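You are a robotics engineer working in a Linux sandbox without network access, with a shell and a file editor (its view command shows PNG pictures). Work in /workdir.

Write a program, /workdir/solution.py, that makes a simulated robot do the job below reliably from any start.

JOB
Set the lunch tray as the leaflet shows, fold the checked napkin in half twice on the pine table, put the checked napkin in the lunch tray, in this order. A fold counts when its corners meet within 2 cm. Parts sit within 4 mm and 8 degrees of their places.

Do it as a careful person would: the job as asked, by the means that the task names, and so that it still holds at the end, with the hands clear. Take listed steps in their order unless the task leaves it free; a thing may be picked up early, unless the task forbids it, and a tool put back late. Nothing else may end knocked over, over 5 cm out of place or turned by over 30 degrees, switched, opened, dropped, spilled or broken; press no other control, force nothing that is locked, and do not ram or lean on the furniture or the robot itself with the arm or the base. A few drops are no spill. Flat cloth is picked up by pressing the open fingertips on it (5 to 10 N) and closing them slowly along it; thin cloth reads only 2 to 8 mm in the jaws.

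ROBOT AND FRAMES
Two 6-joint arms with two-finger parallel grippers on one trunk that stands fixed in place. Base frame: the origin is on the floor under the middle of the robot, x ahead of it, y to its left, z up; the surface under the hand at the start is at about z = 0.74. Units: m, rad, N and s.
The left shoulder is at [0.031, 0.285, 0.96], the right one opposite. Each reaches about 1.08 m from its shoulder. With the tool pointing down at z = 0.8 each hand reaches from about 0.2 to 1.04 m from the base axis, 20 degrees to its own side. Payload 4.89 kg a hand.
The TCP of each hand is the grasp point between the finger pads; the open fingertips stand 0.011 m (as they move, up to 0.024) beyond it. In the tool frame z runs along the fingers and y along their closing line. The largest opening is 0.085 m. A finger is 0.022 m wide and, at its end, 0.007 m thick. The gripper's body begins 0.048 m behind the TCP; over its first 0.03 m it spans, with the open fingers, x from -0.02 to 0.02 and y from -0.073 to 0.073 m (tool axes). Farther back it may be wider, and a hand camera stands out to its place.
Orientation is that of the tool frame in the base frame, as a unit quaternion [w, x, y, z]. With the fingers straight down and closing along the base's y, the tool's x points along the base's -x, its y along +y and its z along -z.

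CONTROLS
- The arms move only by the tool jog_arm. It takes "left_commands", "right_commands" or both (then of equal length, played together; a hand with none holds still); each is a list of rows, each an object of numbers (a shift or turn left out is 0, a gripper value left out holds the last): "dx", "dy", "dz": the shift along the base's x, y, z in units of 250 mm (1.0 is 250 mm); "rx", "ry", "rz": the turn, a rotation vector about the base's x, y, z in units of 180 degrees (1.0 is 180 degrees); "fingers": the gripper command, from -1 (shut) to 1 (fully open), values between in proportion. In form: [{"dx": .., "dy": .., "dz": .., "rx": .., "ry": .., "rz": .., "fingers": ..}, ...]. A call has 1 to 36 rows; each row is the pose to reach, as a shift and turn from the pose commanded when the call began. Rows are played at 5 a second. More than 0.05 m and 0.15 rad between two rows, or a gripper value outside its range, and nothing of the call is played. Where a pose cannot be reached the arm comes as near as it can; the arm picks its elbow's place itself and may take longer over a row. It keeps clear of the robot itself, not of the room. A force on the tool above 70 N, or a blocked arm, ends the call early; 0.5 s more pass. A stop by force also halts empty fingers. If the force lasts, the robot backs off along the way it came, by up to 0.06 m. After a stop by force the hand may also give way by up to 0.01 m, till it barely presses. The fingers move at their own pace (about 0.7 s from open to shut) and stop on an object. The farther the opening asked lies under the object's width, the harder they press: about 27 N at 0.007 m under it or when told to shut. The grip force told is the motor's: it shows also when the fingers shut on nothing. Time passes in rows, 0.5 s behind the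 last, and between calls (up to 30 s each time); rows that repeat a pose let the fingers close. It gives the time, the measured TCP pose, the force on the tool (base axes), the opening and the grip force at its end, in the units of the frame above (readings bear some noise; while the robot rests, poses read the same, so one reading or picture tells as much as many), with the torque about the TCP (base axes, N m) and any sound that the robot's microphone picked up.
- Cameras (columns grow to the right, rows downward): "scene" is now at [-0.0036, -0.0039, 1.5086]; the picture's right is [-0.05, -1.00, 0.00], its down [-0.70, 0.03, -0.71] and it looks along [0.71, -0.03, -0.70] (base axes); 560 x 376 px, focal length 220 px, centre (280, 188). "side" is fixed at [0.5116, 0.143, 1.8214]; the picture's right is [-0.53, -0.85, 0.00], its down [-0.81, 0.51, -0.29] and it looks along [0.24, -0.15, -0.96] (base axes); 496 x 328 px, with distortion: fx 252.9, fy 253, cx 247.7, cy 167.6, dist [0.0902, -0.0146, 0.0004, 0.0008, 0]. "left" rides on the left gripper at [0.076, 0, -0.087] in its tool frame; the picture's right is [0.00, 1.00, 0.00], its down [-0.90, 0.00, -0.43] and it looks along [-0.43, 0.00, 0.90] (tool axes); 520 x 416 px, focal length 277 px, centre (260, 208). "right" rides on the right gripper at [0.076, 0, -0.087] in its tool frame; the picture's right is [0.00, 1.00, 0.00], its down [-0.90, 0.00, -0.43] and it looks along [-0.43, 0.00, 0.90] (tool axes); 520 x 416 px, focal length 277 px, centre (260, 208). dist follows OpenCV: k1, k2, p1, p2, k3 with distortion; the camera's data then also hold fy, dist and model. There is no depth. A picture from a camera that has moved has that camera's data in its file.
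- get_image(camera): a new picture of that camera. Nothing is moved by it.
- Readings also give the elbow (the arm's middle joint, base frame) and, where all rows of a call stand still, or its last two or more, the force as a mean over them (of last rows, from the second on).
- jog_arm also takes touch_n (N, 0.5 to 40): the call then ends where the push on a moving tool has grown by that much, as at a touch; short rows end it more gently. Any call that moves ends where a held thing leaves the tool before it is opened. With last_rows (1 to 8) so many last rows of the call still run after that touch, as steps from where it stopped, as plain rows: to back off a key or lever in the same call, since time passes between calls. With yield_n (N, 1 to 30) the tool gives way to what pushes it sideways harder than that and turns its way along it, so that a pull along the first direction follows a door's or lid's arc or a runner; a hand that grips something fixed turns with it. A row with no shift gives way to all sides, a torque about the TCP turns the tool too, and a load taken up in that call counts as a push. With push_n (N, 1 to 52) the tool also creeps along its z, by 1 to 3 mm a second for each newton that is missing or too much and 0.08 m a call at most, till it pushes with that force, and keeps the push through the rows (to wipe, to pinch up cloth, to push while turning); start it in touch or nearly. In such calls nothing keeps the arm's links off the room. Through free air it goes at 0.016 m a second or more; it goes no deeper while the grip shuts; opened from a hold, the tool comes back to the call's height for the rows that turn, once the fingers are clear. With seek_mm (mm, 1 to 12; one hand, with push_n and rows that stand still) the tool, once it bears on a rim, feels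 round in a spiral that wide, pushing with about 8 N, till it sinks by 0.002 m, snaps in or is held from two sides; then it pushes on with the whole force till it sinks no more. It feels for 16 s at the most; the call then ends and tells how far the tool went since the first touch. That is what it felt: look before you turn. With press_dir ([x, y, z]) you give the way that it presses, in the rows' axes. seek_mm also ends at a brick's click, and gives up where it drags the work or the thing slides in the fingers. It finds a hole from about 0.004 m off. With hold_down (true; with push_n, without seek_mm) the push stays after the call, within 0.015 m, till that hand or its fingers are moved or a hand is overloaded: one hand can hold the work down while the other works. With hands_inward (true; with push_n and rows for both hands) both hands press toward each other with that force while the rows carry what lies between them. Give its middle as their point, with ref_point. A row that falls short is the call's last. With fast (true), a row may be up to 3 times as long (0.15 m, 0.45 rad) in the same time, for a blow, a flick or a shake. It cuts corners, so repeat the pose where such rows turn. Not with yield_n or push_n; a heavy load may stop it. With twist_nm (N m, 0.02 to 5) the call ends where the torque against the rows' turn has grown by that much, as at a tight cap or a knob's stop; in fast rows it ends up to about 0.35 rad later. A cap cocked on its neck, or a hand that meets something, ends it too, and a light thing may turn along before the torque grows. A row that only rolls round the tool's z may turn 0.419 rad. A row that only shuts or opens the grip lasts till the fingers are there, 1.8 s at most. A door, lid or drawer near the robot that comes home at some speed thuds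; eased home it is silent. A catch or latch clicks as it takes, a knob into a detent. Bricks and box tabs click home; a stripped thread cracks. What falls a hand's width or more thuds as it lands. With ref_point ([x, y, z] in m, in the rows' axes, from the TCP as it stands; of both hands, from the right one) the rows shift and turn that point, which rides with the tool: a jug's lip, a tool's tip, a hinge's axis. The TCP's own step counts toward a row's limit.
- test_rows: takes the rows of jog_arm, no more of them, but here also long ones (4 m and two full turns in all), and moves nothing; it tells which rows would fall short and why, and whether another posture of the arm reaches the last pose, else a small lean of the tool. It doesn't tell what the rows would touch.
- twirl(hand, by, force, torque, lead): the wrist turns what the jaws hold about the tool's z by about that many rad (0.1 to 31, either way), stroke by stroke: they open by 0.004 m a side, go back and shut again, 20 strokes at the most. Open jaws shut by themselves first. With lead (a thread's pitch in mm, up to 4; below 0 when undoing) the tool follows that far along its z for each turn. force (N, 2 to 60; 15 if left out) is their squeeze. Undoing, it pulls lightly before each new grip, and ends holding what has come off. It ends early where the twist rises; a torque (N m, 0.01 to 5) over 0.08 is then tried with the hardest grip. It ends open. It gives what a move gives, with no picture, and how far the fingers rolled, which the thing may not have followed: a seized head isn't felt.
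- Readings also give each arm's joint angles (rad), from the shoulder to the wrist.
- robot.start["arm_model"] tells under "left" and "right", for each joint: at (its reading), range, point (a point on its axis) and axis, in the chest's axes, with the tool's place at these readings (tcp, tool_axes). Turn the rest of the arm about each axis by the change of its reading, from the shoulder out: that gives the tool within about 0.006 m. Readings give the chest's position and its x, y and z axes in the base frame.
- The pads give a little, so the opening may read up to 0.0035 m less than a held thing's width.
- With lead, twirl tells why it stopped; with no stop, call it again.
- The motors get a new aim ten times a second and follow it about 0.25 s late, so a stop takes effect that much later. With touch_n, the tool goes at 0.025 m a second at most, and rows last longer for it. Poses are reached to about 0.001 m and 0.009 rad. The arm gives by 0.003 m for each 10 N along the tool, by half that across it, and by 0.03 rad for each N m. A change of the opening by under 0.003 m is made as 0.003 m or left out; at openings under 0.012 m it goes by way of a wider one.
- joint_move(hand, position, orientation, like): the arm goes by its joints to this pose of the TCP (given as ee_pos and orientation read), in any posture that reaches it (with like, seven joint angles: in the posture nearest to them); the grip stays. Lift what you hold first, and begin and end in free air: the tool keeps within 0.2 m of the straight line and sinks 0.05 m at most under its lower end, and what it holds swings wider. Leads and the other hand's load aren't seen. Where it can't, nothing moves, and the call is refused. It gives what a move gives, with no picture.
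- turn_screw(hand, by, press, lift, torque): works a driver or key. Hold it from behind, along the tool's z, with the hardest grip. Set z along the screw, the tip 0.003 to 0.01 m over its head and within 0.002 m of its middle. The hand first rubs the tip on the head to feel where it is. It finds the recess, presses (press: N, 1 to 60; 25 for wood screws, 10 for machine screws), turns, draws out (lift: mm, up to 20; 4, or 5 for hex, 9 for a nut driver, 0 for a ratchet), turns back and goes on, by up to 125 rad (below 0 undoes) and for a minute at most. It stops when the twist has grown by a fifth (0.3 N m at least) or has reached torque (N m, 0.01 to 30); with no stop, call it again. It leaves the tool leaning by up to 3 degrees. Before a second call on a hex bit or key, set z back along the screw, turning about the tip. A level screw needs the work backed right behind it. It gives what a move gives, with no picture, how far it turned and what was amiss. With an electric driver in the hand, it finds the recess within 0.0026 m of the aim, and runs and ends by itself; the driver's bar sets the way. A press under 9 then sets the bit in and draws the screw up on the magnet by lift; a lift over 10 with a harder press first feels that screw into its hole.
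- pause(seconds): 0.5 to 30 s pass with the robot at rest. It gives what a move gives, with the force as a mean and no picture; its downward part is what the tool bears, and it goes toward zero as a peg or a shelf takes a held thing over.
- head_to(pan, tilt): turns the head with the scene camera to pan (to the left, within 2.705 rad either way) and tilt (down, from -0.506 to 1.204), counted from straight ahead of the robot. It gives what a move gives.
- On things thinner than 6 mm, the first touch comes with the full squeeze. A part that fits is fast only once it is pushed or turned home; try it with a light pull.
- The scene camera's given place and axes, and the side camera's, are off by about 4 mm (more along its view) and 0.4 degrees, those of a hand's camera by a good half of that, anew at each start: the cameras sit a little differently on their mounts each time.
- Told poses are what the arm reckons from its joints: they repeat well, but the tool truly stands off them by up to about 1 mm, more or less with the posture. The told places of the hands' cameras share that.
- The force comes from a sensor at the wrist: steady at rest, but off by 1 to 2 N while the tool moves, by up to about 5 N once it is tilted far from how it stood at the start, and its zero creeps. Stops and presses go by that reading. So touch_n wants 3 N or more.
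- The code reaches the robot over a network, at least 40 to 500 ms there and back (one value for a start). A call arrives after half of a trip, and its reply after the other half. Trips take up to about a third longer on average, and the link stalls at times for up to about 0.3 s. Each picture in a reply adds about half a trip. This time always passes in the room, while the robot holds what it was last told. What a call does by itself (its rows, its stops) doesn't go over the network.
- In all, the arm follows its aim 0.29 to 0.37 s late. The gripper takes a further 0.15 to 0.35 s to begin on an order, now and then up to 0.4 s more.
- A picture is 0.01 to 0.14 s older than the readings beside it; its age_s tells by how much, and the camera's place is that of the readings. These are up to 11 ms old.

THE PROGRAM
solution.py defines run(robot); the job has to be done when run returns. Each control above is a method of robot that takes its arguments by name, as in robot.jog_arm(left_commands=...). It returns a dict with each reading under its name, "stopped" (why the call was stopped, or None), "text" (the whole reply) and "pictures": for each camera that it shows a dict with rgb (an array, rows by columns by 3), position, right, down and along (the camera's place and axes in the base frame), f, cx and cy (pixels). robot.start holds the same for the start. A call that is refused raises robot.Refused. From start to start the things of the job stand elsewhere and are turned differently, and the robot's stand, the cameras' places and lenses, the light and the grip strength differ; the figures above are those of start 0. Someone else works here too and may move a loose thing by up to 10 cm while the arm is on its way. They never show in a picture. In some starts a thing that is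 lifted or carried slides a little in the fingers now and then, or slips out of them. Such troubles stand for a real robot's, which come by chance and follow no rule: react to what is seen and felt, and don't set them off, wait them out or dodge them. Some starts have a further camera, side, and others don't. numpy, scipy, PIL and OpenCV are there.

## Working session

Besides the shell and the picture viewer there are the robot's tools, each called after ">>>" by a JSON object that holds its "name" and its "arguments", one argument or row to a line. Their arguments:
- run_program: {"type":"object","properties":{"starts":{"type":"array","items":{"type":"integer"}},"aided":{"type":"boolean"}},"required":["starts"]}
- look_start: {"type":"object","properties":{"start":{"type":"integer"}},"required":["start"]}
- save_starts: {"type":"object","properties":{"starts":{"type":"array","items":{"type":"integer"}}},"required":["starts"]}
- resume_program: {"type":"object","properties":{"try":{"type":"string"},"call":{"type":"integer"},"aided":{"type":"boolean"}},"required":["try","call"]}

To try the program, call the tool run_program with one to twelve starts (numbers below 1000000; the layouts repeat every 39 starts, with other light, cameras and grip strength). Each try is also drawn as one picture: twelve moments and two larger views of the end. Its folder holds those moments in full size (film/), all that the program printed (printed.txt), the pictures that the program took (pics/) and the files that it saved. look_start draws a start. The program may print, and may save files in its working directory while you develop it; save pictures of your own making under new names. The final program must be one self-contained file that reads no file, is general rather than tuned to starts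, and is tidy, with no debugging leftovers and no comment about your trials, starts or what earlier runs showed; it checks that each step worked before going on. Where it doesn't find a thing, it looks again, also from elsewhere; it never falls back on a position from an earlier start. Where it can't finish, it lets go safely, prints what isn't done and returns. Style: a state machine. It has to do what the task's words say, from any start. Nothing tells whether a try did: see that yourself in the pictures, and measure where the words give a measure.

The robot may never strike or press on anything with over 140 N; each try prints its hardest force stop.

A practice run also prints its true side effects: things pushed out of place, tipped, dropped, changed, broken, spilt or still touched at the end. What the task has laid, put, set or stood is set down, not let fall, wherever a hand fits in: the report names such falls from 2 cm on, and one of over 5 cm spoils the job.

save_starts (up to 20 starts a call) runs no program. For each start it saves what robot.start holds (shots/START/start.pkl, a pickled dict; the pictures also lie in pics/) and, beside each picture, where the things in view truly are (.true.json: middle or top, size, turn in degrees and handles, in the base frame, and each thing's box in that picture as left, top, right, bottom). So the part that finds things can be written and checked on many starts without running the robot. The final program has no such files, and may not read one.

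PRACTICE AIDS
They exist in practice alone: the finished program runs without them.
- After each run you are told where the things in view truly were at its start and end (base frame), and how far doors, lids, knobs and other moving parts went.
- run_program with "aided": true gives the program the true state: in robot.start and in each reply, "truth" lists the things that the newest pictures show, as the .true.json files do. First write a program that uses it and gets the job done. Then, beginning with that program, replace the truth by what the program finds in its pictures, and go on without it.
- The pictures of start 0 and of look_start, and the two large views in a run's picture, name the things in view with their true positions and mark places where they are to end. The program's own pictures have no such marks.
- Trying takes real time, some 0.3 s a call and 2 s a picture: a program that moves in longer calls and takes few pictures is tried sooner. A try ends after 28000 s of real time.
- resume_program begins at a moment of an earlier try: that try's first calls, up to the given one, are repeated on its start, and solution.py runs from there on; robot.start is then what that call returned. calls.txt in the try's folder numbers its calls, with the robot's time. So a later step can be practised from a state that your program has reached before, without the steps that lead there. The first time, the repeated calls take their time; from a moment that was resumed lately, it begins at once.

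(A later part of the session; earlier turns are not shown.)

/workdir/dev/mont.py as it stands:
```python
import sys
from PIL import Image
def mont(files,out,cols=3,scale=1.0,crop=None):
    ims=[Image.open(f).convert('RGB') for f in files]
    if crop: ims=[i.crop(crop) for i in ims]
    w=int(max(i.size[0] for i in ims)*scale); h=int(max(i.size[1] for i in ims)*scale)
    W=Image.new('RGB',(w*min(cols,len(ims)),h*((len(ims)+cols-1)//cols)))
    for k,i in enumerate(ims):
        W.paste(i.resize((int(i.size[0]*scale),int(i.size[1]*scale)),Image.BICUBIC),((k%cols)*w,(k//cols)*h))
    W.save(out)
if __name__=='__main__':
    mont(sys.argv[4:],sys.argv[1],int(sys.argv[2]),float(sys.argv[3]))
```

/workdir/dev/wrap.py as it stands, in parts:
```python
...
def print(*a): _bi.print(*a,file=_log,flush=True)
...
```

>>> {"name": "run_program", "arguments": {
  "starts": [3011,4005,4006,4007,4303,4312,4290,4296,4306,4295,4321,4302],
  "aided": true
}}

```text
start 3011: the program ran to its end; ended at 260 s after 82 calls; force stops 0; side effects: none; picture: runs/064_start3011/film.png
truly, at the start (base frame, m): olive jar middle [0.846, -0.286, 0.766], turned 148.0 degrees; tiramisu jar middle [0.658, 0.0, 0.771], turned -97.0 degrees; small glass middle [0.692, -0.254, 0.777], turned 95.0 degrees; lemonade bottle middle [0.729, -0.342, 0.809], turned -99.0 degrees; salt cellar middle [0.943, -0.252, 0.768], turned -84.0 degrees; pepper pot middle [0.605, -0.19, 0.768], turned 132.0 degrees; checked napkin middle [0.782, 0.301, 0.74], its own corners [[0.617, 0.468, 0.741], [0.616, 0.145, 0.741], [0.939, 0.139, 0.741], [0.939, 0.462, 0.741]], 100% lying open; pine table top [0.942, 0.18, 0.74], turned -90.0 degrees; lunch tray top [0.813, -0.023, 0.746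], turned -90.0 degrees; lunch tray middle [0.844, -0.045, 0.754], turned -90.0 degrees
truly, at the end (base frame, m): olive jar middle [0.846, -0.286, 0.766], turned 148.0 degrees; tiramisu jar middle [0.658, 0.0, 0.771], turned -97.0 degrees; small glass middle [0.692, -0.254, 0.777], turned 95.0 degrees; lemonade bottle middle [0.729, -0.342, 0.809], turned -99.0 degrees; salt cellar middle [0.943, -0.252, 0.768], turned -84.0 degrees; pepper pot middle [0.605, -0.19, 0.768], turned 132.0 degrees; checked napkin middle [0.811, -0.023, 0.749], its own corners [[0.731, -0.105, 0.748], [0.733, -0.104, 0.749], [0.735, -0.103, 0.75], [0.74, -0.097, 0.747]], 27% lying open; pine table top [0.942, 0.18, 0.74], turned -90.0 degrees; lunch tray top [0.813, -0.023, 0.746], turned -90.0 degrees; lunch tray middle [0.844, -0.045, 0.754], turned -90.0 degrees

start 4005: the program ran to its end; ended at 257 s after 83 calls; force stops 0; side effects: none; picture: runs/064_start4005/film.png
truly, at the start (base frame, m): olive jar middle [0.713, -0.115, 0.766], turned -164.0 degrees; tiramisu jar middle [0.698, -0.016, 0.771], turned 145.0 degrees; small glass middle [0.697, -0.24, 0.777], turned 32.0 degrees; lemonade bottle middle [0.846, -0.501, 0.809], turned -114.0 degrees; salt cellar middle [0.976, -0.331, 0.768], turned 97.0 degrees; pepper pot middle [0.869, -0.357, 0.768], turned 64.0 degrees; checked napkin middle [0.846, 0.233, 0.74], its own corners [[0.68, 0.401, 0.741], [0.68, 0.078, 0.741], [1.002, 0.072, 0.741], [1.002, 0.395, 0.741]], 100% lying open; pine table top [0.992, 0.08, 0.74], turned -90.0 degrees; lunch tray top [0.863, -0.123, 0.746], turned -90.0 degrees; lunch tray middle [0.894, -0.145, 0.754], turned -90.0 degrees
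truly, at the end (base frame, m): olive jar middle [0.713, -0.115, 0.766], turned -164.0 degrees; tiramisu jar middle [0.698, -0.016, 0.771], turned 145.0 degrees; small glass middle [0.697, -0.24, 0.777], turned 32.0 degrees; lemonade bottle middle [0.846, -0.501, 0.809], turned -114.0 degrees; salt cellar middle [0.976, -0.331, 0.768], turned 97.0 degrees; pepper pot middle [0.869, -0.357, 0.768], turned 64.0 degrees; checked napkin middle [0.86, -0.122, 0.749], its own corners [[0.776, -0.204, 0.748], [0.788, -0.205, 0.748], [0.791, -0.202, 0.749], [0.788, -0.198, 0.747]], 27% lying open; pine table top [0.992, 0.08, 0.74], turned -90.0 degrees; lunch tray top [0.863, -0.123, 0.746], turned -90.0 degrees; lunch tray middle [0.894, -0.145, 0.754], turned -90.0 degrees

start 4006: the program ran to its end; ended at 340 s after 117 calls; force stops 0; side effects: none; picture: runs/064_start4006/film.png
truly, at the start (base frame, m): olive jar middle [0.684, -0.154, 0.766], turned -79.0 degrees; tiramisu jar middle [0.688, -0.057, 0.771], turned -24.0 degrees; small glass middle [0.744, -0.418, 0.777], turned -143.0 degrees; lemonade bottle middle [0.981, -0.385, 0.809], turned 44.0 degrees; salt cellar middle [0.817, -0.462, 0.768], turned 100.0 degrees; pepper pot middle [0.714, -0.249, 0.768], turned 13.0 degrees; checked napkin middle [0.851, 0.169, 0.74], its own corners [[0.67, 0.32, 0.741], [0.699, -0.001, 0.741], [1.021, 0.022, 0.741], [0.992, 0.344, 0.741]], 100% lying open; pine table top [0.992, 0.03, 0.74], turned -90.0 degrees; lunch tray top [0.863, -0.173, 0.746], turned -90.0 degrees
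truly, at the end (base frame, m): olive jar middle [0.684, -0.154, 0.766], turned -79.0 degrees; tiramisu jar middle [0.688, -0.057, 0.771], turned -24.0 degrees; small glass middle [0.744, -0.418, 0.777], turned -143.0 degrees; lemonade bottle middle [0.981, -0.385, 0.809], turned 44.0 degrees; salt cellar middle [0.817, -0.462, 0.768], turned 100.0 degrees; pepper pot middle [0.714, -0.249, 0.768], turned 13.0 degrees; checked napkin middle [0.854, -0.174, 0.749], its own corners [[0.774, -0.254, 0.747], [0.777, -0.254, 0.748], [0.78, -0.253, 0.749], [0.786, -0.25, 0.747]], 27% lying open; pine table top [0.992, 0.03, 0.74], turned -90.0 degrees; lunch tray top [0.863, -0.173, 0.746], turned -90.0 degrees; lunch tray middle [0.894, -0.195, 0.754], turned -90.0 degrees

start 4007: the program ran to its end; ended at 269 s after 88 calls; force stops 0; side effects: none; picture: runs/064_start4007/film.png
truly, at the start (base frame, m): olive jar middle [0.62, -0.094, 0.766], turned 97.0 degrees; tiramisu jar middle [0.655, 0.077, 0.771], turned 8.0 degrees; small glass middle [0.891, -0.256, 0.777], turned 60.0 degrees; lemonade bottle middle [0.677, -0.243, 0.809], turned -126.0 degrees; salt cellar middle [0.784, -0.228, 0.768], turned 170.0 degrees; pepper pot middle [0.752, -0.359, 0.768], turned 155.0 degrees; checked napkin middle [0.785, 0.317, 0.74], its own corners [[0.624, 0.489, 0.741], [0.616, 0.166, 0.741], [0.938, 0.152, 0.741], [0.946, 0.475, 0.741]], 100% lying open; pine table top [0.942, 0.18, 0.74], turned -90.0 degrees; lunch tray top [0.813, -0.023, 0.746], turned -90.0 degrees; lunch tray middle [0.844, -0.045, 0.754], turned -90.0 degrees
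truly, at the end (base frame, m): olive jar middle [0.62, -0.094, 0.766], turned 97.0 degrees; tiramisu jar middle [0.655, 0.077, 0.771], turned 8.0 degrees; small glass middle [0.891, -0.256, 0.777], turned 60.0 degrees; lemonade bottle middle [0.677, -0.243, 0.809], turned -126.0 degrees; salt cellar middle [0.784, -0.228, 0.768], turned 170.0 degrees; pepper pot middle [0.752, -0.359, 0.768], turned 155.0 degrees; checked napkin middle [0.728, 0.183, 0.741], its own corners [[0.898, 0.262, 0.742], [0.575, 0.263, 0.742], [0.567, 0.261, 0.737], [0.889, 0.255, 0.741]], 53% lying open; pine table top [0.942, 0.18, 0.74], turned -90.0 degrees; lunch tray top [0.813, -0.023, 0.746], turned -90.0 degrees; lunch tray middle [0.844, -0.045, 0.754], turned -90.0 degrees

start 4303: the program ran to its end; ended at 259 s after 82 calls; force stops 0; side effects: none; picture: runs/064_start4303/film.png
truly, at the start (base frame, m): olive jar middle [0.658, 0.061, 0.766], turned -59.0 degrees; tiramisu jar middle [0.656, -0.19, 0.771], turned -35.0 degrees; small glass middle [0.906, -0.266, 0.777], turned 177.0 degrees; lemonade bottle middle [0.748, -0.327, 0.809], turned -121.0 degrees; salt cellar middle [0.971, -0.281, 0.768], turned -143.0 degrees; pepper pot middle [0.741, -0.237, 0.768], turned -125.0 degrees; checked napkin middle [0.825, 0.338, 0.74], its own corners [[0.628, 0.468, 0.741], [0.695, 0.152, 0.741], [1.012, 0.213, 0.741], [0.944, 0.529, 0.741]], 100% lying open; pine table top [0.942, 0.18, 0.74], turned -90.0 degrees; lunch tray top [0.813, -0.023, 0.746], turned -90.0 degrees; lunch tray middle [0.844, -0.045, 0.754], turned -90.0 degrees
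truly, at the end (base frame, m): olive jar middle [0.658, 0.061, 0.766], turned -59.0 degrees; tiramisu jar middle [0.656, -0.19, 0.771], turned -35.0 degrees; small glass middle [0.906, -0.266, 0.777], turned 177.0 degrees; lemonade bottle middle [0.748, -0.327, 0.809], turned -121.0 degrees; salt cellar middle [0.971, -0.281, 0.768], turned -143.0 degrees; pepper pot middle [0.741, -0.237, 0.768], turned -125.0 degrees; checked napkin middle [0.811, -0.022, 0.749], its own corners [[0.73, -0.105, 0.748], [0.736, -0.103, 0.749], [0.738, -0.102, 0.75], [0.74, -0.097, 0.747]], 27% lying open; pine table top [0.942, 0.18, 0.74], turned -90.0 degrees; lunch tray top [0.813, -0.023, 0.746], turned -90.0 degrees; lunch tray middle [0.844, -0.045, 0.754], turned -90.0 degrees

start 4312: the program ran to its end; ended at 271 s after 92 calls; force stops 0; side effects: none; picture: runs/064_start4312/film.png
truly, at the start (base frame, m): olive jar middle [0.638, -0.05, 0.766], turned -78.0 degrees; tiramisu jar middle [0.63, 0.061, 0.771], turned 172.0 degrees; small glass middle [0.65, -0.145, 0.777], turned 53.0 degrees; lemonade bottle middle [0.931, -0.239, 0.809], turned -145.0 degrees; salt cellar middle [0.811, -0.304, 0.768], turned -176.0 degrees; pepper pot middle [0.699, -0.258, 0.768], turned 54.0 degrees; checked napkin middle [0.833, 0.36, 0.74], its own corners [[0.644, 0.502, 0.741], [0.691, 0.182, 0.741], [1.012, 0.224, 0.741], [0.964, 0.543, 0.741]], 100% lying open; pine table top [0.942, 0.18, 0.74], turned -90.0 degrees; lunch tray top [0.813, -0.023, 0.746], turned -90.0 degrees; lunch tray middle [0.844, -0.045, 0.754], turned -90.0 degrees
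truly, at the end (base frame, m): olive jar middle [0.638, -0.05, 0.766], turned -78.0 degrees; tiramisu jar middle [0.63, 0.061, 0.771], turned 172.0 degrees; small glass middle [0.65, -0.145, 0.777], turned 53.0 degrees; lemonade bottle middle [0.931, -0.239, 0.809], turned -145.0 degrees; salt cellar middle [0.811, -0.304, 0.768], turned -176.0 degrees; pepper pot middle [0.699, -0.258, 0.768], turned 54.0 degrees; checked napkin middle [0.806, -0.024, 0.749], its own corners [[0.724, -0.106, 0.748], [0.729, -0.104, 0.749], [0.732, -0.104, 0.75], [0.733, -0.098, 0.747]], 27% lying open; pine table top [0.942, 0.18, 0.74], turned -90.0 degrees; lunch tray top [0.813, -0.023, 0.746], turned -90.0 degrees; lunch tray middle [0.844, -0.045, 0.754], turned -90.0 degrees

start 4290: the program ran to its end; ended at 206 s after 71 calls; force stops 0; side effects: none; picture: runs/064_start4290/film.png
truly, at the start (base frame, m): olive jar middle [0.708, -0.302, 0.766], turned -108.0 degrees; tiramisu jar middle [0.801, -0.424, 0.771], turned -95.0 degrees; small glass middle [0.858, -0.503, 0.777], turned -84.0 degrees; lemonade bottle middle [0.932, -0.455, 0.809], turned 72.0 degrees; salt cellar middle [0.689, -0.113, 0.768], turned 22.0 degrees; pepper pot middle [0.69, -0.42, 0.768], turned -117.0 degrees; checked napkin middle [0.838, 0.133, 0.74], its own corners [[0.683, 0.311, 0.741], [0.663, -0.012, 0.741], [0.985, -0.039, 0.741], [1.005, 0.284, 0.741]], 100% lying open; pine table top [0.992, -0.02, 0.74], turned -90.0 degrees; lunch tray top [0.863, -0.223, 0.746], turned -90.0 degrees; lunch tray middle [0.894, -0.245, 0.754], turned -90.0 degrees
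truly, at the end (base frame, m): olive jar middle [0.708, -0.302, 0.766], turned -108.0 degrees; tiramisu jar middle [0.801, -0.424, 0.771], turned -95.0 degrees; small glass middle [0.858, -0.503, 0.777], turned -84.0 degrees; lemonade bottle middle [0.932, -0.455, 0.809], turned 72.0 degrees; salt cellar middle [0.689, -0.113, 0.768], turned 22.0 degrees; pepper pot middle [0.69, -0.42, 0.768], turned -117.0 degrees; checked napkin middle [0.861, -0.222, 0.749], its own corners [[0.778, -0.303, 0.748], [0.785, -0.302, 0.749], [0.788, -0.3, 0.75], [0.79, -0.297, 0.747]], 27% lying open; pine table top [0.992, -0.02, 0.74], turned -90.0 degrees; lunch tray top [0.863, -0.223, 0.746], turned -90.0 degrees; lunch tray middle [0.894, -0.245, 0.754], turned -90.0 degrees

start 4296: the program ran to its end; ended at 215 s after 71 calls; force stops 0; side effects: none; picture: runs/064_start4296/film.png
truly, at the start (base frame, m): olive jar middle [0.689, -0.285, 0.766], turned -69.0 degrees; tiramisu jar middle [0.698, -0.13, 0.771], turned -162.0 degrees; small glass middle [0.704, -0.372, 0.777], turned -97.0 degrees; lemonade bottle middle [1.004, -0.46, 0.809], turned 180.0 degrees; salt cellar middle [0.878, -0.46, 0.768], turned 176.0 degrees; pepper pot middle [0.69, -0.464, 0.768], turned -78.0 degrees; checked napkin middle [0.842, 0.132, 0.74], its own corners [[0.652, 0.272, 0.741], [0.701, -0.047, 0.741], [1.021, -0.005, 0.741], [0.972, 0.315, 0.741]], 100% lying open; pine table top [0.992, -0.02, 0.74], turned -90.0 degrees; lunch tray top [0.863, -0.223, 0.746], turned -90.0 degrees
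truly, at the end (base frame, m): olive jar middle [0.689, -0.285, 0.766], turned -69.0 degrees; tiramisu jar middle [0.698, -0.13, 0.771], turned -162.0 degrees; small glass middle [0.704, -0.372, 0.777], turned -97.0 degrees; lemonade bottle middle [1.004, -0.46, 0.809], turned 180.0 degrees; salt cellar middle [0.878, -0.46, 0.768], turned 176.0 degrees; pepper pot middle [0.69, -0.464, 0.768], turned -78.0 degrees; checked napkin middle [0.858, -0.223, 0.749], its own corners [[0.778, -0.302, 0.747], [0.78, -0.303, 0.748], [0.782, -0.301, 0.749], [0.79, -0.299, 0.747]], 27% lying open; pine table top [0.992, -0.02, 0.74], turned -90.0 degrees; lunch tray top [0.863, -0.223, 0.746], turned -90.0 degrees; lunch tray middle [0.894, -0.245, 0.754], turned -90.0 degrees

start 4306: the program ran to its end; ended at 248 s after 83 calls; force stops 0; side effects: none; picture: runs/064_start4306/film.png
truly, at the start (base frame, m): olive jar middle [0.69, -0.35, 0.766], turned 99.0 degrees; tiramisu jar middle [0.698, -0.135, 0.771], turned -131.0 degrees; small glass middle [0.937, -0.471, 0.777], turned -117.0 degrees; lemonade bottle middle [0.952, -0.383, 0.809], turned -106.0 degrees; salt cellar middle [0.674, -0.265, 0.768], turned -32.0 degrees; pepper pot middle [0.771, -0.473, 0.768], turned -137.0 degrees; checked napkin middle [0.867, 0.175, 0.74], its own corners [[0.702, 0.342, 0.741], [0.701, 0.02, 0.741], [1.024, 0.013, 0.741], [1.024, 0.336, 0.741]], 100% lying open; pine table top [0.992, 0.03, 0.74], turned -90.0 degrees; lunch tray top [0.863, -0.173, 0.746], turned -90.0 degrees
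truly, at the end (base frame, m): olive jar middle [0.69, -0.35, 0.766], turned 99.0 degrees; tiramisu jar middle [0.697, -0.135, 0.771], turned -131.0 degrees; small glass middle [0.937, -0.471, 0.777], turned -117.0 degrees; lemonade bottle middle [0.952, -0.383, 0.809], turned -106.0 degrees; salt cellar middle [0.674, -0.265, 0.768], turned -32.0 degrees; pepper pot middle [0.771, -0.473, 0.768], turned -137.0 degrees; checked napkin middle [0.858, -0.173, 0.749], its own corners [[0.778, -0.254, 0.748], [0.78, -0.252, 0.749], [0.782, -0.251, 0.75], [0.787, -0.246, 0.747]], 27% lying open; pine table top [0.992, 0.03, 0.74], turned -90.0 degrees; lunch tray top [0.863, -0.173, 0.746], turned -90.0 degrees; lunch tray middle [0.894, -0.195, 0.754], turned -90.0 degrees

start 4295: the program ran to its end; ended at 303 s after 95 calls; force stops 0; side effects: none; picture: runs/064_start4295/film.png
truly, at the start (base frame, m): olive jar middle [0.705, -0.044, 0.766], turned 41.0 degrees; tiramisu jar middle [0.696, -0.162, 0.771], turned 2.0 degrees; small glass middle [0.749, -0.421, 0.777], turned -67.0 degrees; lemonade bottle middle [0.74, -0.329, 0.809], turned 175.0 degrees; salt cellar middle [0.837, -0.383, 0.768], turned 132.0 degrees; pepper pot middle [0.941, -0.312, 0.768], turned -166.0 degrees; checked napkin middle [0.879, 0.207, 0.74], its own corners [[0.676, 0.329, 0.741], [0.756, 0.016, 0.741], [1.07, 0.088, 0.741], [0.991, 0.402, 0.741]], 100% lying open; pine table top [0.992, 0.08, 0.74], turned -90.0 degrees; lunch tray top [0.863, -0.123, 0.746], turned -90.0 degrees
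truly, at the end (base frame, m): olive jar middle [0.705, -0.044, 0.766], turned 41.0 degrees; tiramisu jar middle [0.696, -0.162, 0.771], turned 2.0 degrees; small glass middle [0.749, -0.421, 0.777], turned -67.0 degrees; lemonade bottle middle [0.74, -0.329, 0.809], turned 175.0 degrees; salt cellar middle [0.837, -0.383, 0.768], turned 132.0 degrees; pepper pot middle [0.941, -0.312, 0.768], turned -166.0 degrees; checked napkin middle [0.859, -0.123, 0.749], its own corners [[0.778, -0.206, 0.747], [0.781, -0.203, 0.748], [0.785, -0.201, 0.75], [0.789, -0.198, 0.747]], 27% lying open; pine table top [0.992, 0.08, 0.74], turned -90.0 degrees; lunch tray top [0.863, -0.123, 0.746], turned -90.0 degrees; lunch tray middle [0.894, -0.145, 0.754], turned -90.0 degrees

start 4321: the program ran to its end; ended at 245 s after 85 calls; force stops 0; side effects: none; picture: runs/064_start4321/film.png
truly, at the start (base frame, m): olive jar middle [0.694, -0.19, 0.766], turned -62.0 degrees; tiramisu jar middle [0.695, -0.013, 0.771], turned 65.0 degrees; small glass middle [0.71, -0.345, 0.777], turned 142.0 degrees; lemonade bottle middle [0.928, -0.33, 0.809], turned 63.0 degrees; salt cellar middle [0.825, -0.319, 0.768], turned 38.0 degrees; pepper pot middle [0.794, -0.373, 0.768], turned 11.0 degrees; checked napkin middle [0.837, 0.267, 0.74], its own corners [[0.689, 0.45, 0.741], [0.657, 0.129, 0.741], [0.977, 0.09, 0.741], [1.01, 0.411, 0.741]], 100% lying open; pine table top [0.992, 0.08, 0.74], turned -90.0 degrees; lunch tray top [0.863, -0.123, 0.746], turned -90.0 degrees; lunch tray middle [0.894, -0.145, 0.754], turned -90.0 degrees
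truly, at the end (base frame, m): olive jar middle [0.694, -0.19, 0.766], turned -62.0 degrees; tiramisu jar middle [0.695, -0.013, 0.771], turned 65.0 degrees; small glass middle [0.71, -0.345, 0.777], turned 142.0 degrees; lemonade bottle middle [0.928, -0.33, 0.809], turned 63.0 degrees; salt cellar middle [0.825, -0.319, 0.768], turned 38.0 degrees; pepper pot middle [0.794, -0.373, 0.768], turned 11.0 degrees; checked napkin middle [0.854, -0.122, 0.75], its own corners [[0.771, -0.202, 0.748], [0.779, -0.202, 0.748], [0.78, -0.199, 0.75], [0.783, -0.197, 0.747]], 27% lying open; pine table top [0.992, 0.08, 0.74], turned -90.0 degrees; lunch tray top [0.863, -0.123, 0.746], turned -90.0 degrees; lunch tray middle [0.894, -0.145, 0.754], turned -90.0 degrees

start 4302: the program ran to its end; ended at 250 s after 83 calls; force stops 0; side effects: none; picture: runs/064_start4302/film.png
truly, at the start (base frame, m): olive jar middle [0.698, -0.07, 0.766], turned -90.0 degrees; tiramisu jar middle [0.706, -0.006, 0.771], turned -104.0 degrees; small glass middle [0.761, -0.367, 0.777], turned 0.0 degrees; lemonade bottle middle [0.853, -0.308, 0.809], turned 100.0 degrees; salt cellar middle [0.931, -0.274, 0.768], turned -76.0 degrees; pepper pot middle [0.695, -0.166, 0.768], turned 124.0 degrees; checked napkin middle [0.874, 0.277, 0.74], its own corners [[0.759, 0.484, 0.741], [0.673, 0.172, 0.741], [0.982, 0.079, 0.741], [1.069, 0.391, 0.741]], 100% lying open; pine table top [0.992, 0.13, 0.74], turned -90.0 degrees; lunch tray top [0.863, -0.073, 0.746], turned -90.0 degrees
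truly, at the end (base frame, m): olive jar middle [0.698, -0.07, 0.766], turned -90.0 degrees; tiramisu jar middle [0.703, -0.005, 0.771], turned -104.0 degrees; small glass middle [0.761, -0.367, 0.777], turned 0.0 degrees; lemonade bottle middle [0.853, -0.308, 0.809], turned 100.0 degrees; salt cellar middle [0.931, -0.274, 0.768], turned -76.0 degrees; pepper pot middle [0.695, -0.166, 0.768], turned 124.0 degrees; checked napkin middle [0.851, -0.074, 0.75], its own corners [[0.77, -0.152, 0.747], [0.775, -0.153, 0.748], [0.777, -0.154, 0.749], [0.783, -0.149, 0.747]], 27% lying open; pine table top [0.992, 0.13, 0.74], turned -90.0 degrees; lunch tray top [0.863, -0.073, 0.746], turned -90.0 degrees; lunch tray middle [0.894, -0.095, 0.754], turned -90.0 degrees
```

```bash
cd /workdir && sed -i 's/ l11 / l1[19] /g; s/ r11 / r1[19] /; s/r.l11 (/r'"'"'l1[19] (/; s/ and .l11. in l//' dev/rel.py; python3 dev/rel.py 064; python3 dev/t_pin.py 064 | cut -c1-150; grep -l SHORT runs/064*/log.txt
```

```text
064_3011  nDn1n2nUnCk
     F n-6,-14 0-3(9 9) 1-2(8 2) g46/30 |S x181 (2 -2)(2 -4)(-7 -9) z3 =11 |T x-18 (-2 3)(-2 4)(7 9) z2 =11 g42/34 |C x149 (2 1)(4 2)(9 8) z10 =12
064_4005  nDn1n2nUnCk
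     F n-1,-11 0-3(12 6) 1-2(10 3) g25/37 |S x184 (-9 1)(-10 -2)(-11 -5) z4 =12 |T x-21 (9 0)(9 3)(10 6) z3 =12 g43/37 |C x144 (12 -1)(15 2)(12 6) z9 =15
064_4006  nDn1n2nUnUnCnUnCk
     F n-3,-13 0-3(10 5) 1-2(10 2) g32/20 |S x179 (-3 -1)(-1 -3)(-9 -6) z3 =11 |T x-27 (3 0)(1 3)(9 5) z-5 =11 |T x-26 (3 1)(1 3)(9 5) z-4 =10 g96/32 |C x-27 (1 0)(1 1)(9 4) z-8 =11 |T x-26 (2 0)(2 1)(10 5) z-3 =12 g56/32 |C x142 (3 0)(6 1)(12 4) z9 =13
064_4007  nDn1n2n2n2n2n2n2n2n2n2n2
     F n-7,-15 0-3(9 7) 1-2(8 2) |S x316 (-323 1)(-331 -1)(-9 -7) z2 =331 |S x316 (-323 1)(-331 -1)(-9 -7) z2 =331 |S x316 (-323 1)(-331 -1)(-9 -7) z2 =331 |S x316 (-323 1)(-331 -1)(-9 -7) z2 =331 |S x316 (-323 1)(-331 -1)(-9 -7) z2 =331 |S x316 (-323 1)(-331 -1)(-9 -7) z2 =331 |S x316 (-323 1)(-331 -1)(-9 -7) z2 =331 |S x316 (-323 1)(-331 -1)(-9 -7) z2 =331 |S x316 (-323 1)(-331 -1)(-9 -7) z2 =331 |S x316 (-323 1)(-331 -1)(-9 -7) z2 =331
      !! Stopped: the step FIND_NAPKIN keeps failing.  Not done: stand the olive jar in its pocket; stand the tiramisu jar in its pocket; stand the small glass in its pocket; stan
064_4290  n1n2nUnCk
     F n-4,-14 0-3(11 6) 1-2(10 2) g38/35 |S x182 (-3 -1)(-3 -3)(-9 -7) z4 =11 |T x-22 (3 1)(4 3)(10 7) z3 =12 g38/35 |C x146 (7 1)(10 3)(12 6) z10 =13
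064_4295  nDn1nDnDn2nUnCk
     F n-2,-11 0-3(13 6) 1-2(9 3) g40/28 |S x181 (-2 -3)(-2 -6)(-9 -9) z4 =13 |T x-22 (1 3)(1 6)(9 8) z1 =12 g32/32 |C x146 (3 3)(7 5)(11 8) z10 =14
064_4296  n1n2nUnCk
     F n-3,-13 0-3(11 4) 1-2(10 3) g28/31 |S x179 (1 0)(2 -1)(-10 -3) z3 =12 |T x-21 (-1 1)(-2 2)(10 4) z0 =12 g43/40 |C x146 (2 -1)(4 1)(12 3) z9 =12
064_4302  nDn1n2nUnCk
     F n-5,-15 0-3(11 5) 1-2(10 3) g38/35 |S x181 (-3 0)(-3 -1)(-10 -6) z3 =12 |T x-27 (3 0)(2 1)(10 5) z-4 =12 g38/32 |C x138 (5 -1)(7 -2)(13 3) z9 =13
064_4303  nDn1n2nUnCk
     F n-4,-13 0-3(10 7) 1-2(9 3) g39/36 |S x181 (-2 -1)(-2 -4)(-9 -7) z3 =11 |T x-21 (2 2)(1 5)(9 7) z2 =11 g45/36 |C x148 (6 2)(8 3)(10 8) z10 =13
064_4306  nDn1n2nUnCk
     F n-5,-13 0-3(12 6) 1-2(8 3) g44/20 |S x178 (0 -2)(0 -4)(-7 -8) z3 =11 |T x-21 (0 2)(0 4)(7 9) z1 =11 g40/32 |C x146 (2 2)(4 3)(9 8) z10 =12
064_4312  nDn1n2nUnUnCk
     F n-5,-13 0-3(11 7) 1-2(8 2) g41/32 |S x175 (-2 -2)(-2 -3)(-7 -9) z4 =11 |T x-20 (2 2)(3 3)(8 8) z3 =11 |T x-25 (2 3)(2 4)(7 9) z1 =11 g32/32 |C x142 (5 2)(8 2)(9 8) z10 =12
064_4321  nDn1n2nUnCk
     F n-4,-15 0-3(11 6) 1-2(11 4) g40/36 |S x179 (-6 0)(-5 -4)(-10 -6) z3 =12 |T x-26 (5 1)(3 5)(9 7) z-1 =11 g36/36 |C x139 (8 0)(9 3)(12 5) z10 =13
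064_3011 dur 3.7 L x0.4 in12.7 R x-0.9 in15.1 hang z [29 30 26 30] res [9 9] [8 2] ['19', '19']
064_4005 dur 4.9 L x0.1 in15.9 R x-1.8 in12.5 hang z [30 33 28 29] res [12  6] [10  3] ['19', '19']
064_4006 dur 8.5 L x-0.8 in14.9 R x-0.3 in12.4 hang z [30 32 27 29] res [10  5] [10  2] ['32', '28']
064_4007 dur 9.4 L x0.3 in9.5 R x-1.9 in17.8 hang z [29 30 27 30] res [9 7] [8 2] ['22', '32']
064_4290 dur 4.8 L x0.2 in13.4 R x-2.0 in15.0 hang z [31 29 28 31] res [11  6] [10  2] ['21', '21']
064_4295 dur 10.1 L x2.8 in15.4 R x0.1 in13.2 hang z [31 30 26 30] res [13  6] [9 3] ['20', '20']
064_4296 dur 14.9 L x-0.3 in15.0 R x-2.3 in13.3 hang z [31 28 26 30] res [11  4] [10  3] ['19', '40']
064_4302 dur 8.5 L x-0.4 in13.3 R x-2.4 in13.9 hang z [31 29 27 30] res [11  5] [10  3] ['28', '24']
064_4303 dur 4.4 L x-0.2 in15.2 R x-0.7 in12.5 hang z [29 30 28 32] res [10  7] [9 3] ['21', '21']
064_4306 dur 8.6 L x0.6 in13.6 R x-1.4 in14.6 hang z [31 30 26 30] res [12  6] [8 3] ['20', '32']
064_4312 dur 14.9 L x1.0 in13.8 R x0.4 in14.2 hang z [30 30 26 32] res [11  7] [8 2] ['20', '20']
064_4321 dur 9.2 L x-2.7 in13.9 R x-2.8 in13.2 hang z [32 30 27 30] res [11  6] [11  4] ['24', '40']
runs/064_start4006/log.txt
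runs/064_start4295/log.txt
runs/064_start4302/log.txt
runs/064_start4321/log.txt
```

```bash
cd /workdir && grep -B6 -A12 -m1 "STATE SECOND" runs/064_start4007/log.txt | cut -c1-220; grep -B2 -h SHORT runs/064*/log.txt | cut -c1-330; ls runs/064_start4007/pics | grep right.png | tr '\n' ' '; grep -h "sheet Sheet" runs/064_start4007/log.txt | head -3; grep RESULT runs/064_start4007/log.txt | head -5
```

```text
STATE FIND_NAPKIN 
  #37 t100 l18 [0.4502, 0.5201, 1.0809] F[0.1, 0.2, 0.7] g0.0853  
  #38 t106 r23 [0.6852, 0.1356, 1.0941] F[-1.4, 0.0, -1.6] g0.0850  
  #39 picture right
    sheet Sheet([[587, 270], [587, 111], [888, 105], [898, 265]] L0.3059 W0.1597 yaw-0.016 fill0.92) 1
RESULT FIND_NAPKIN (316 262 2) (-7 263 2) (-15 261 -3) (307 255 1) spread 331
STATE SECOND_FOLD 
  #40 t114 r36 [0.5809, 0.1133, 0.8831] F[-0.4, 0.6, -0.5] g0.0601  
  #41 picture right
    still_there False
RESULT SECOND_FOLD (316 262 2) (-7 263 2) (-15 261 -3) (307 255 1) spread 331
STATE FIND_NAPKIN 
  #42 t115 l1 [0.4502, 0.5202, 1.0808] F[0.4, 0.4, 0.3] g0.0853  
  #43 t123 r36 [0.6793, 0.1275, 1.0937] F[-1.7, 0.2, -0.8] g0.0850  
  #44 picture right
    sheet Sheet([[587, 270], [587, 110], [888, 105], [898, 265]] L0.3058 W0.1599 yaw-0.016 fill0.93) 1
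RESULT FIND_NAPKIN (316 262 2) (-7 263 2) (-15 261 -3) (307 255 1) spread 331
STATE SECOND_FOLD 
  #45 t131 r36 [0.5808, 0.1134, 0.8834] F[-0.8, 0.4, -0.1] g0.0601  
  #52 t145 l6 [0.8077, 0.2191, 0.7987] F[-0.7, 0.2, -0.8] g0.0200 r6 [0.8018, 0.1031, 0.795] F[0.4, -0.2, -0.5] g0.0200  
      nap (179 242 1) (176 241 2) (178 239 3) (170 236 1) spread 11
   SHORT ('left', array([-0.0052, -0.0004, -0.0056, -0.0011, -0.003 , -0.0004])) ('right', array([-0.0082, -0.001 , -0.0098,  0.0006, -0.002 ,  0.0076])) ['right hand out of reach, approached as far as the arm can: row 4 (row 4: joint 3 at its end (1 is at the shoulder); short by 0.006 m and 0.0 rad)']
--
    still_there True
  #42 t128 l15 [0.6737, 0.2193, 0.874] F[-4.3, 1.0, 31.9] g0.0204  
   SHORT ('left', array([ 0.0019, -0.0014,  0.014 , -0.0166, -0.0481, -0.0007])) []
--
STATE FIND_NAPKIN 
  #43 t132 l15 [0.4481, 0.5215, 1.0661] F[-0.3, -0.6, 0.0] g0.0852  
   SHORT ('left', array([-0.0019,  0.0015, -0.0139,  0.0138,  0.04  ,  0.0077])) []
--
    still_there True
  #48 t152 l15 [0.6744, 0.2189, 0.8741] F[-5.3, 1.2, 32.2] g0.0204  
   SHORT ('left', array([ 0.0027, -0.0018,  0.0141, -0.0169, -0.045 , -0.0148])) []
--
STATE FIND_NAPKIN 
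  #49 t156 l15 [0.4478, 0.5216, 1.0655] F[0.3, -0.7, -0.1] g0.0852  
   SHORT ('left', array([-0.0022,  0.0016, -0.0145,  0.0097,  0.048 ,  0.0118])) []
--
  #64 t200 l6 [0.8117, 0.2315, 0.7986] F[-0.3, 0.0, -0.2] g0.0204 r6 [0.8041, 0.1158, 0.7969] F[-0.4, 0.2, -0.2] g0.0204  
      nap (181 256 2) (179 253 3) (179 250 4) (172 247 1) spread 13
   SHORT ('left', array([-0.0052, -0.0005, -0.0057,  0.0007,  0.0058, -0.0004])) ('right', array([-0.009 , -0.0003, -0.0079, -0.0007, -0.0013,  0.002 ])) ['right hand out of reach, approached as far as the arm can: row 4 (row 4: joint 3 at its end (1 is at the shoulder); short by 0.005 m and 0.0 rad)']
--
  #52 t148 l6 [0.8115, 0.2274, 0.7987] F[-0.7, -0.3, 0.0] g0.0199 r6 [0.8027, 0.11, 0.7933] F[-0.7, 0.3, 0.4] g0.0203  
      nap (181 247 2) (178 247 2) (178 246 3) (171 241 1) spread 12
   SHORT ('left', array([-0.0044,  0.0009, -0.0056, -0.0016,  0.0012,  0.0038])) ('right', array([-0.0098, -0.0008, -0.0115,  0.0002, -0.0067,  0.0013])) ['right hand out of reach, approached as far as the arm can: row 4 (row 4: joint 3 at its end (1 is at the shoulder); short by 0.008 m and 0.0 rad)']
--
  #54 t144 l6 [0.8052, 0.2249, 0.7987] F[-0.5, -0.5, -0.2] g0.0204 r6 [0.7973, 0.1088, 0.7942] F[-0.2, 0.2, -1.1] g0.0204  
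      nap (179 247 2) (173 247 3) (174 243 3) (169 241 1) spread 12
   SHORT ('left', array([-0.0047, -0.0001, -0.0056,  0.0002, -0.0014, -0.0048])) ('right', array([-0.0097, -0.0007, -0.0106, -0.0024, -0.0023,  0.0037])) ['right hand out of reach, approached as far as the arm can: row 4 (row 4: joint 3 at its end (1 is at the shoulder); short by 0.007 m and 0.0 rad)']
000_right.png 003_right.png 006_right.png 008_right.png 011_right.png 013_right.png 017_right.png 021_right.png 033_right.png 037_right.png 053_right.png 057_right.png 061_right.png 064_right.png 068_right.png 071_right.png 075_right.png 078_right.png 082_right.png 084_right.png 088_right.png 090_right.png 094_right.png 096_right.png 100_right.png 102_right.png 106_right.png 108_right.png 112_right.png 114_right.png     sheet Sheet([[625, 494], [615, 176], [933, 161], [946, 478]] L0.3202 W0.3183 yaw-0.049 fill0.92) 0
    sheet Sheet([[599, 424], [609, 106], [926, 110], [918, 429]] L0.3181 W0.3185 yaw0.014 fill0.92) 0
    sheet Sheet([[587, 270], [587, 111], [888, 105], [898, 265]] L0.3059 W0.1597 yaw-0.016 fill0.92) 1
RESULT FIND_NAPKIN (42 489 1) (34 166 1) (356 152 1) (364 475 1) spread 461
RESULT DRAW_NAPKIN (16 419 1) (27 96 1) (350 103 1) (337 426 1) spread 460
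RESULT FIND_NAPKIN (16 419 1) (27 96 1) (350 103 1) (337 426 1) spread 460
RESULT FIRST_FOLD (316 262 2) (-7 263 2) (-15 261 -3) (307 255 1) spread 331
RESULT FIND_NAPKIN (316 262 2) (-7 263 2) (-15 261 -3) (307 255 1) spread 331
```

```bash
cd /workdir && grep -A34 "RESULT FIRST" runs/064_start4295/log.txt | cut -c1-200 | head -64 | tail -60; for s in runs/064*; do grep -h calibrate $s/log.txt | cut -c1-120; done
```

```text
RESULT FIRST_FOLD (322 248 2) (-2 250 2) (-11 247 0) (309 242 1) spread 333
STATE FIND_NAPKIN 
  #37 t110 l19 [0.4504, 0.5195, 1.0802] F[-0.5, -0.5, -0.3] g0.0852  
  #38 t116 r23 [0.7316, 0.1256, 1.0946] F[0.3, 0.2, -0.1] g0.0852  
  #39 picture right
    sheet Sheet([[636, 251], [636, 92], [944, 87], [956, 247]] L0.3140 W0.1600 yaw-0.013 fill0.94) 1
RESULT FIND_NAPKIN (322 248 2) (-2 250 2) (-11 247 0) (309 242 1) spread 333
STATE DRAW_NAPKIN 
  #40 t124 r34 [0.6699, 0.1208, 0.8608] F[-0.3, 0.3, -0.3] g0.0204  
  #41 picture right
    still_there True
  #42 t128 l15 [0.6737, 0.2193, 0.874] F[-4.3, 1.0, 31.9] g0.0204  
   SHORT ('left', array([ 0.0019, -0.0014,  0.014 , -0.0166, -0.0481, -0.0007])) []
RESULT DRAW_NAPKIN (322 248 2) (-2 250 2) (-11 247 0) (309 242 1) spread 333
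STATE FIND_NAPKIN 
  #43 t132 l15 [0.4481, 0.5215, 1.0661] F[-0.3, -0.6, 0.0] g0.0852  
   SHORT ('left', array([-0.0019,  0.0015, -0.0139,  0.0138,  0.04  ,  0.0077])) []
  #44 t140 r34 [0.7288, 0.111, 1.095] F[0.2, 0.4, -0.3] g0.0852  
  #45 picture right
    sheet Sheet([[636, 251], [636, 92], [944, 87], [956, 248]] L0.3140 W0.1597 yaw-0.012 fill0.93) 1
RESULT FIND_NAPKIN (322 248 2) (-2 250 2) (-11 247 0) (309 242 1) spread 333
STATE DRAW_NAPKIN 
  #46 t148 r34 [0.6696, 0.1212, 0.8607] F[-0.3, -0.2, -0.4] g0.0200  
  #47 picture right
    still_there True
  #48 t152 l15 [0.6744, 0.2189, 0.8741] F[-5.3, 1.2, 32.2] g0.0204  
   SHORT ('left', array([ 0.0027, -0.0018,  0.0141, -0.0169, -0.045 , -0.0148])) []
RESULT DRAW_NAPKIN (322 248 2) (-2 250 2) (-11 247 0) (309 242 1) spread 333
STATE FIND_NAPKIN 
  #49 t156 l15 [0.4478, 0.5216, 1.0655] F[0.3, -0.7, -0.1] g0.0852  
   SHORT ('left', array([-0.0022,  0.0016, -0.0145,  0.0097,  0.048 ,  0.0118])) []
  #50 t164 r34 [0.7289, 0.1117, 1.0942] F[0.2, 0.5, -0.4] g0.0852  
  #51 picture right
    sheet Sheet([[636, 251], [636, 92], [944, 87], [956, 248]] L0.3135 W0.1600 yaw-0.012 fill0.94) 1
RESULT FIND_NAPKIN (322 248 2) (-2 250 2) (-11 247 0) (309 242 1) spread 333
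    calibrate [-0.0001  0.0007 -0.0006  0.0024 -0.0002 -0.0015] Tray([ 0.8451 -0.0438] 0.0004)
    calibrate [-0.0002 -0.001  -0.0049 -0.0008 -0.0024 -0.0024] Tray([ 0.8933 -0.1462] -0.0013)
    calibrate [ 0.0006  0.0002 -0.0013 -0.0014 -0.0034  0.0002] Tray([ 0.8942 -0.1952] 0.0017)
    calibrate [-0.0008 -0.0037 -0.002  -0.0045  0.0021  0.0073] Tray([ 0.8366 -0.0522] -0.0075)
    calibrate [ 0.0014 -0.0009 -0.0008 -0.0009  0.0024  0.0008] Tray([ 0.8933 -0.2436] 0.0007)
    calibrate [ 0.0004 -0.0032  0.0054  0.0001  0.0022 -0.0013] Tray([ 0.8966 -0.146 ] 0.0009)
    calibrate [-0.0001  0.0002  0.0006 -0.0028 -0.0008  0.002 ] Tray([ 0.8945 -0.2455] 0.0022)
    calibrate [-0.0006 -0.001   0.0025 -0.0034 -0.0007 -0.0001] Tray([ 0.8939 -0.0945] -0.0002)
    calibrate [-0.0004  0.0004  0.0034 -0.0015 -0.002  -0.0021] Tray([ 0.8446 -0.0461] 0.0004)
    calibrate [-0.0022  0.      0.0015 -0.0018 -0.0026 -0.0002] Tray([ 0.8945 -0.1942] -0.0000)
    calibrate [ 0.0022 -0.0013  0.001   0.0034  0.0004  0.0015] Tray([ 0.8442 -0.0445] 0.0007)
    calibrate [ 0.0006  0.0009 -0.0054 -0.0019  0.0024 -0.0053] Tray([ 0.8923 -0.1453] -0.0016)
```

```bash
cd /workdir && cat > dev/t_force.py <<'EOF'
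import re,glob,sys,numpy as np
for d in sorted(sum((glob.glob('runs/%s_*'%r) for r in sys.argv[1:]),[])):
    try: L=open(d+'/log.txt').read().split('\n')
    except: continue
    st=''
    for l in L:
        if l.startswith('STATE'): st=l[6:]
        F=[np.linalg.norm(eval(x)) for x in re.findall(r'F(\[[^]]*\])',l)]
        if F and max(F)>16: print(d[5:],st,l[:150])
EOF
python3 dev/t_force.py 04{0,1,2,3,4,5,6,7,8,9} 05{0,1,2,8} 064 | cut -c1-200 | head -30
```

```text
046_start6 FIND_PART tiramisu jar   #65 t128 r36 [0.8089, -0.2799, 0.877] F[72.8, -34.6, -163.7] g0.0499  STOP stopped in row 2 (right hand): the force on the tool passed its limit at 
046_start6 FIND_PART tiramisu jar   #67 t136 r36 [0.9151, -0.2789, 0.8935] F[47.3, -32.9, 30.6] g0.0568  STOP stopped in row 2 (right hand): the arm was blocked (forearm on something o
046_start8 FIND_PART tiramisu jar   #98 t160 r36 [0.6034, -0.0749, 0.9833] F[15.7, -0.1, 8.4] g0.0836  
046_start8 PICK_PART tiramisu jar   #100 t163 r36 [0.6055, -0.0735, 0.9768] F[23.2, -1.0, -13.5] g0.0752  STOP stopped in row 2 (right hand): the force on the tool passed its limit at 
046_start8 FIND_PART tiramisu jar   #102 t165 r36 [0.694, -0.0634, 1.0229] F[21.7, -7.3, 2.7] g0.0813  STOP stopped in row 2 (right hand): the force on the tool passed its limit at 237
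064_start4295 DRAW_NAPKIN    #42 t128 l15 [0.6737, 0.2193, 0.874] F[-4.3, 1.0, 31.9] g0.0204  
064_start4295 DRAW_NAPKIN    #48 t152 l15 [0.6744, 0.2189, 0.8741] F[-5.3, 1.2, 32.2] g0.0204  
```

```bash
cd /workdir && for r in 058 064; do sed -n 2,23p runs/${r}_start4007/log.txt | grep -v "#" | cut -c1-160; done; P=runs/064_start4007/pics; python3 dev/mont.py tmp/m.png 3 1.15 $P/003_right.png $P/006_right.png $P/008_right.png $P/011_right.png $P/013_right.png $P/057_right.png; ls dev
```

```text
STATE SURVEY 
    fitted Tray([ 0.8345 -0.0528] 0.0038) 0.7106
    search_tray Tray([ 0.8345 -0.0528] 0.0038)
    fitted Tray([ 0.8346 -0.0528] 0.0037) 0.7106
    fitted Tray([ 0.8384 -0.0508] 0.0017) 0.4757
    fitted Tray([ 0.8382 -0.0433] -0.0001) 0.7995
    fitted Tray([ 0.8328 -0.0527] 0.0072) 0.3776
    fitted Tray([ 0.8367 -0.0528] 0.0115) 0.3565
    calibrate [ 0.0016  0.0015 -0.0012 -0.0053  0.0049  0.0039] Tray([ 0.8423 -0.047 ] -0.0016)
    near_edge 0.5820
STATE FIND_NAPKIN 
STATE SURVEY 
    fitted Tray([ 0.8347 -0.0528] 0.0024) 0.7118
    search_tray Tray([ 0.8347 -0.0528] 0.0024)
    fitted Tray([ 0.8347 -0.0528] 0.0024) 0.7159
    fitted Tray([ 0.8385 -0.0507] 0.0010) 0.4918
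    fitted Tray([ 0.8382 -0.0434] 0.0003) 0.8076
    fitted Tray([ 0.8326 -0.0531] -0.0026) 0.4044
    fitted Tray([ 0.8373 -0.0537] 0.0118) 0.2971
    calibrate [-0.0008 -0.0037 -0.002  -0.0045  0.0021  0.0073] Tray([ 0.8366 -0.0522] -0.0075)
    near_edge 0.5850
STATE FIND_NAPKIN 
base0.py
base1.py
cl.py
cl2.py
clothonly.py
data.py
drop.py
ed.py
exp10.py
exp11.py
exp12.py
exp13.py
exp14.py
exp15.py
exp16.py
exp17.py
exp18.py
exp19.py
exp2.py
exp20.py
exp21.py
exp22.py
exp23.py
exp24.py
exp25.py
exp26.py
exp27.py
exp3.py
exp4.py
exp5.py
exp6.py
exp7.py
exp8.py
exp9.py
fail.py
flat.py
hem.py
ids.py
it1.py
it2.py
kin.py
leftcam.py
mont.py
pinch.py
pm.py
r.sh
rel.py
res.sh
resume.py
show.py
t_bot.py
t_carry.py
t_edge.py
t_force.py
t_geo.py
t_hov.py
t_inp.py
t_leaf.py
t_ly0.py
t_ly1.py
t_ly2.py
t_ly3.py
t_ly4.py
t_ly5.py
t_mar.py
t_mar2.py
t_meas.py
t_nap.py
t_part.py
t_pin.py
t_reach.py
t_sheet.py
t_slide.py
t_still.py
t_tray.py
top.py
vis.py
wrap.py
```

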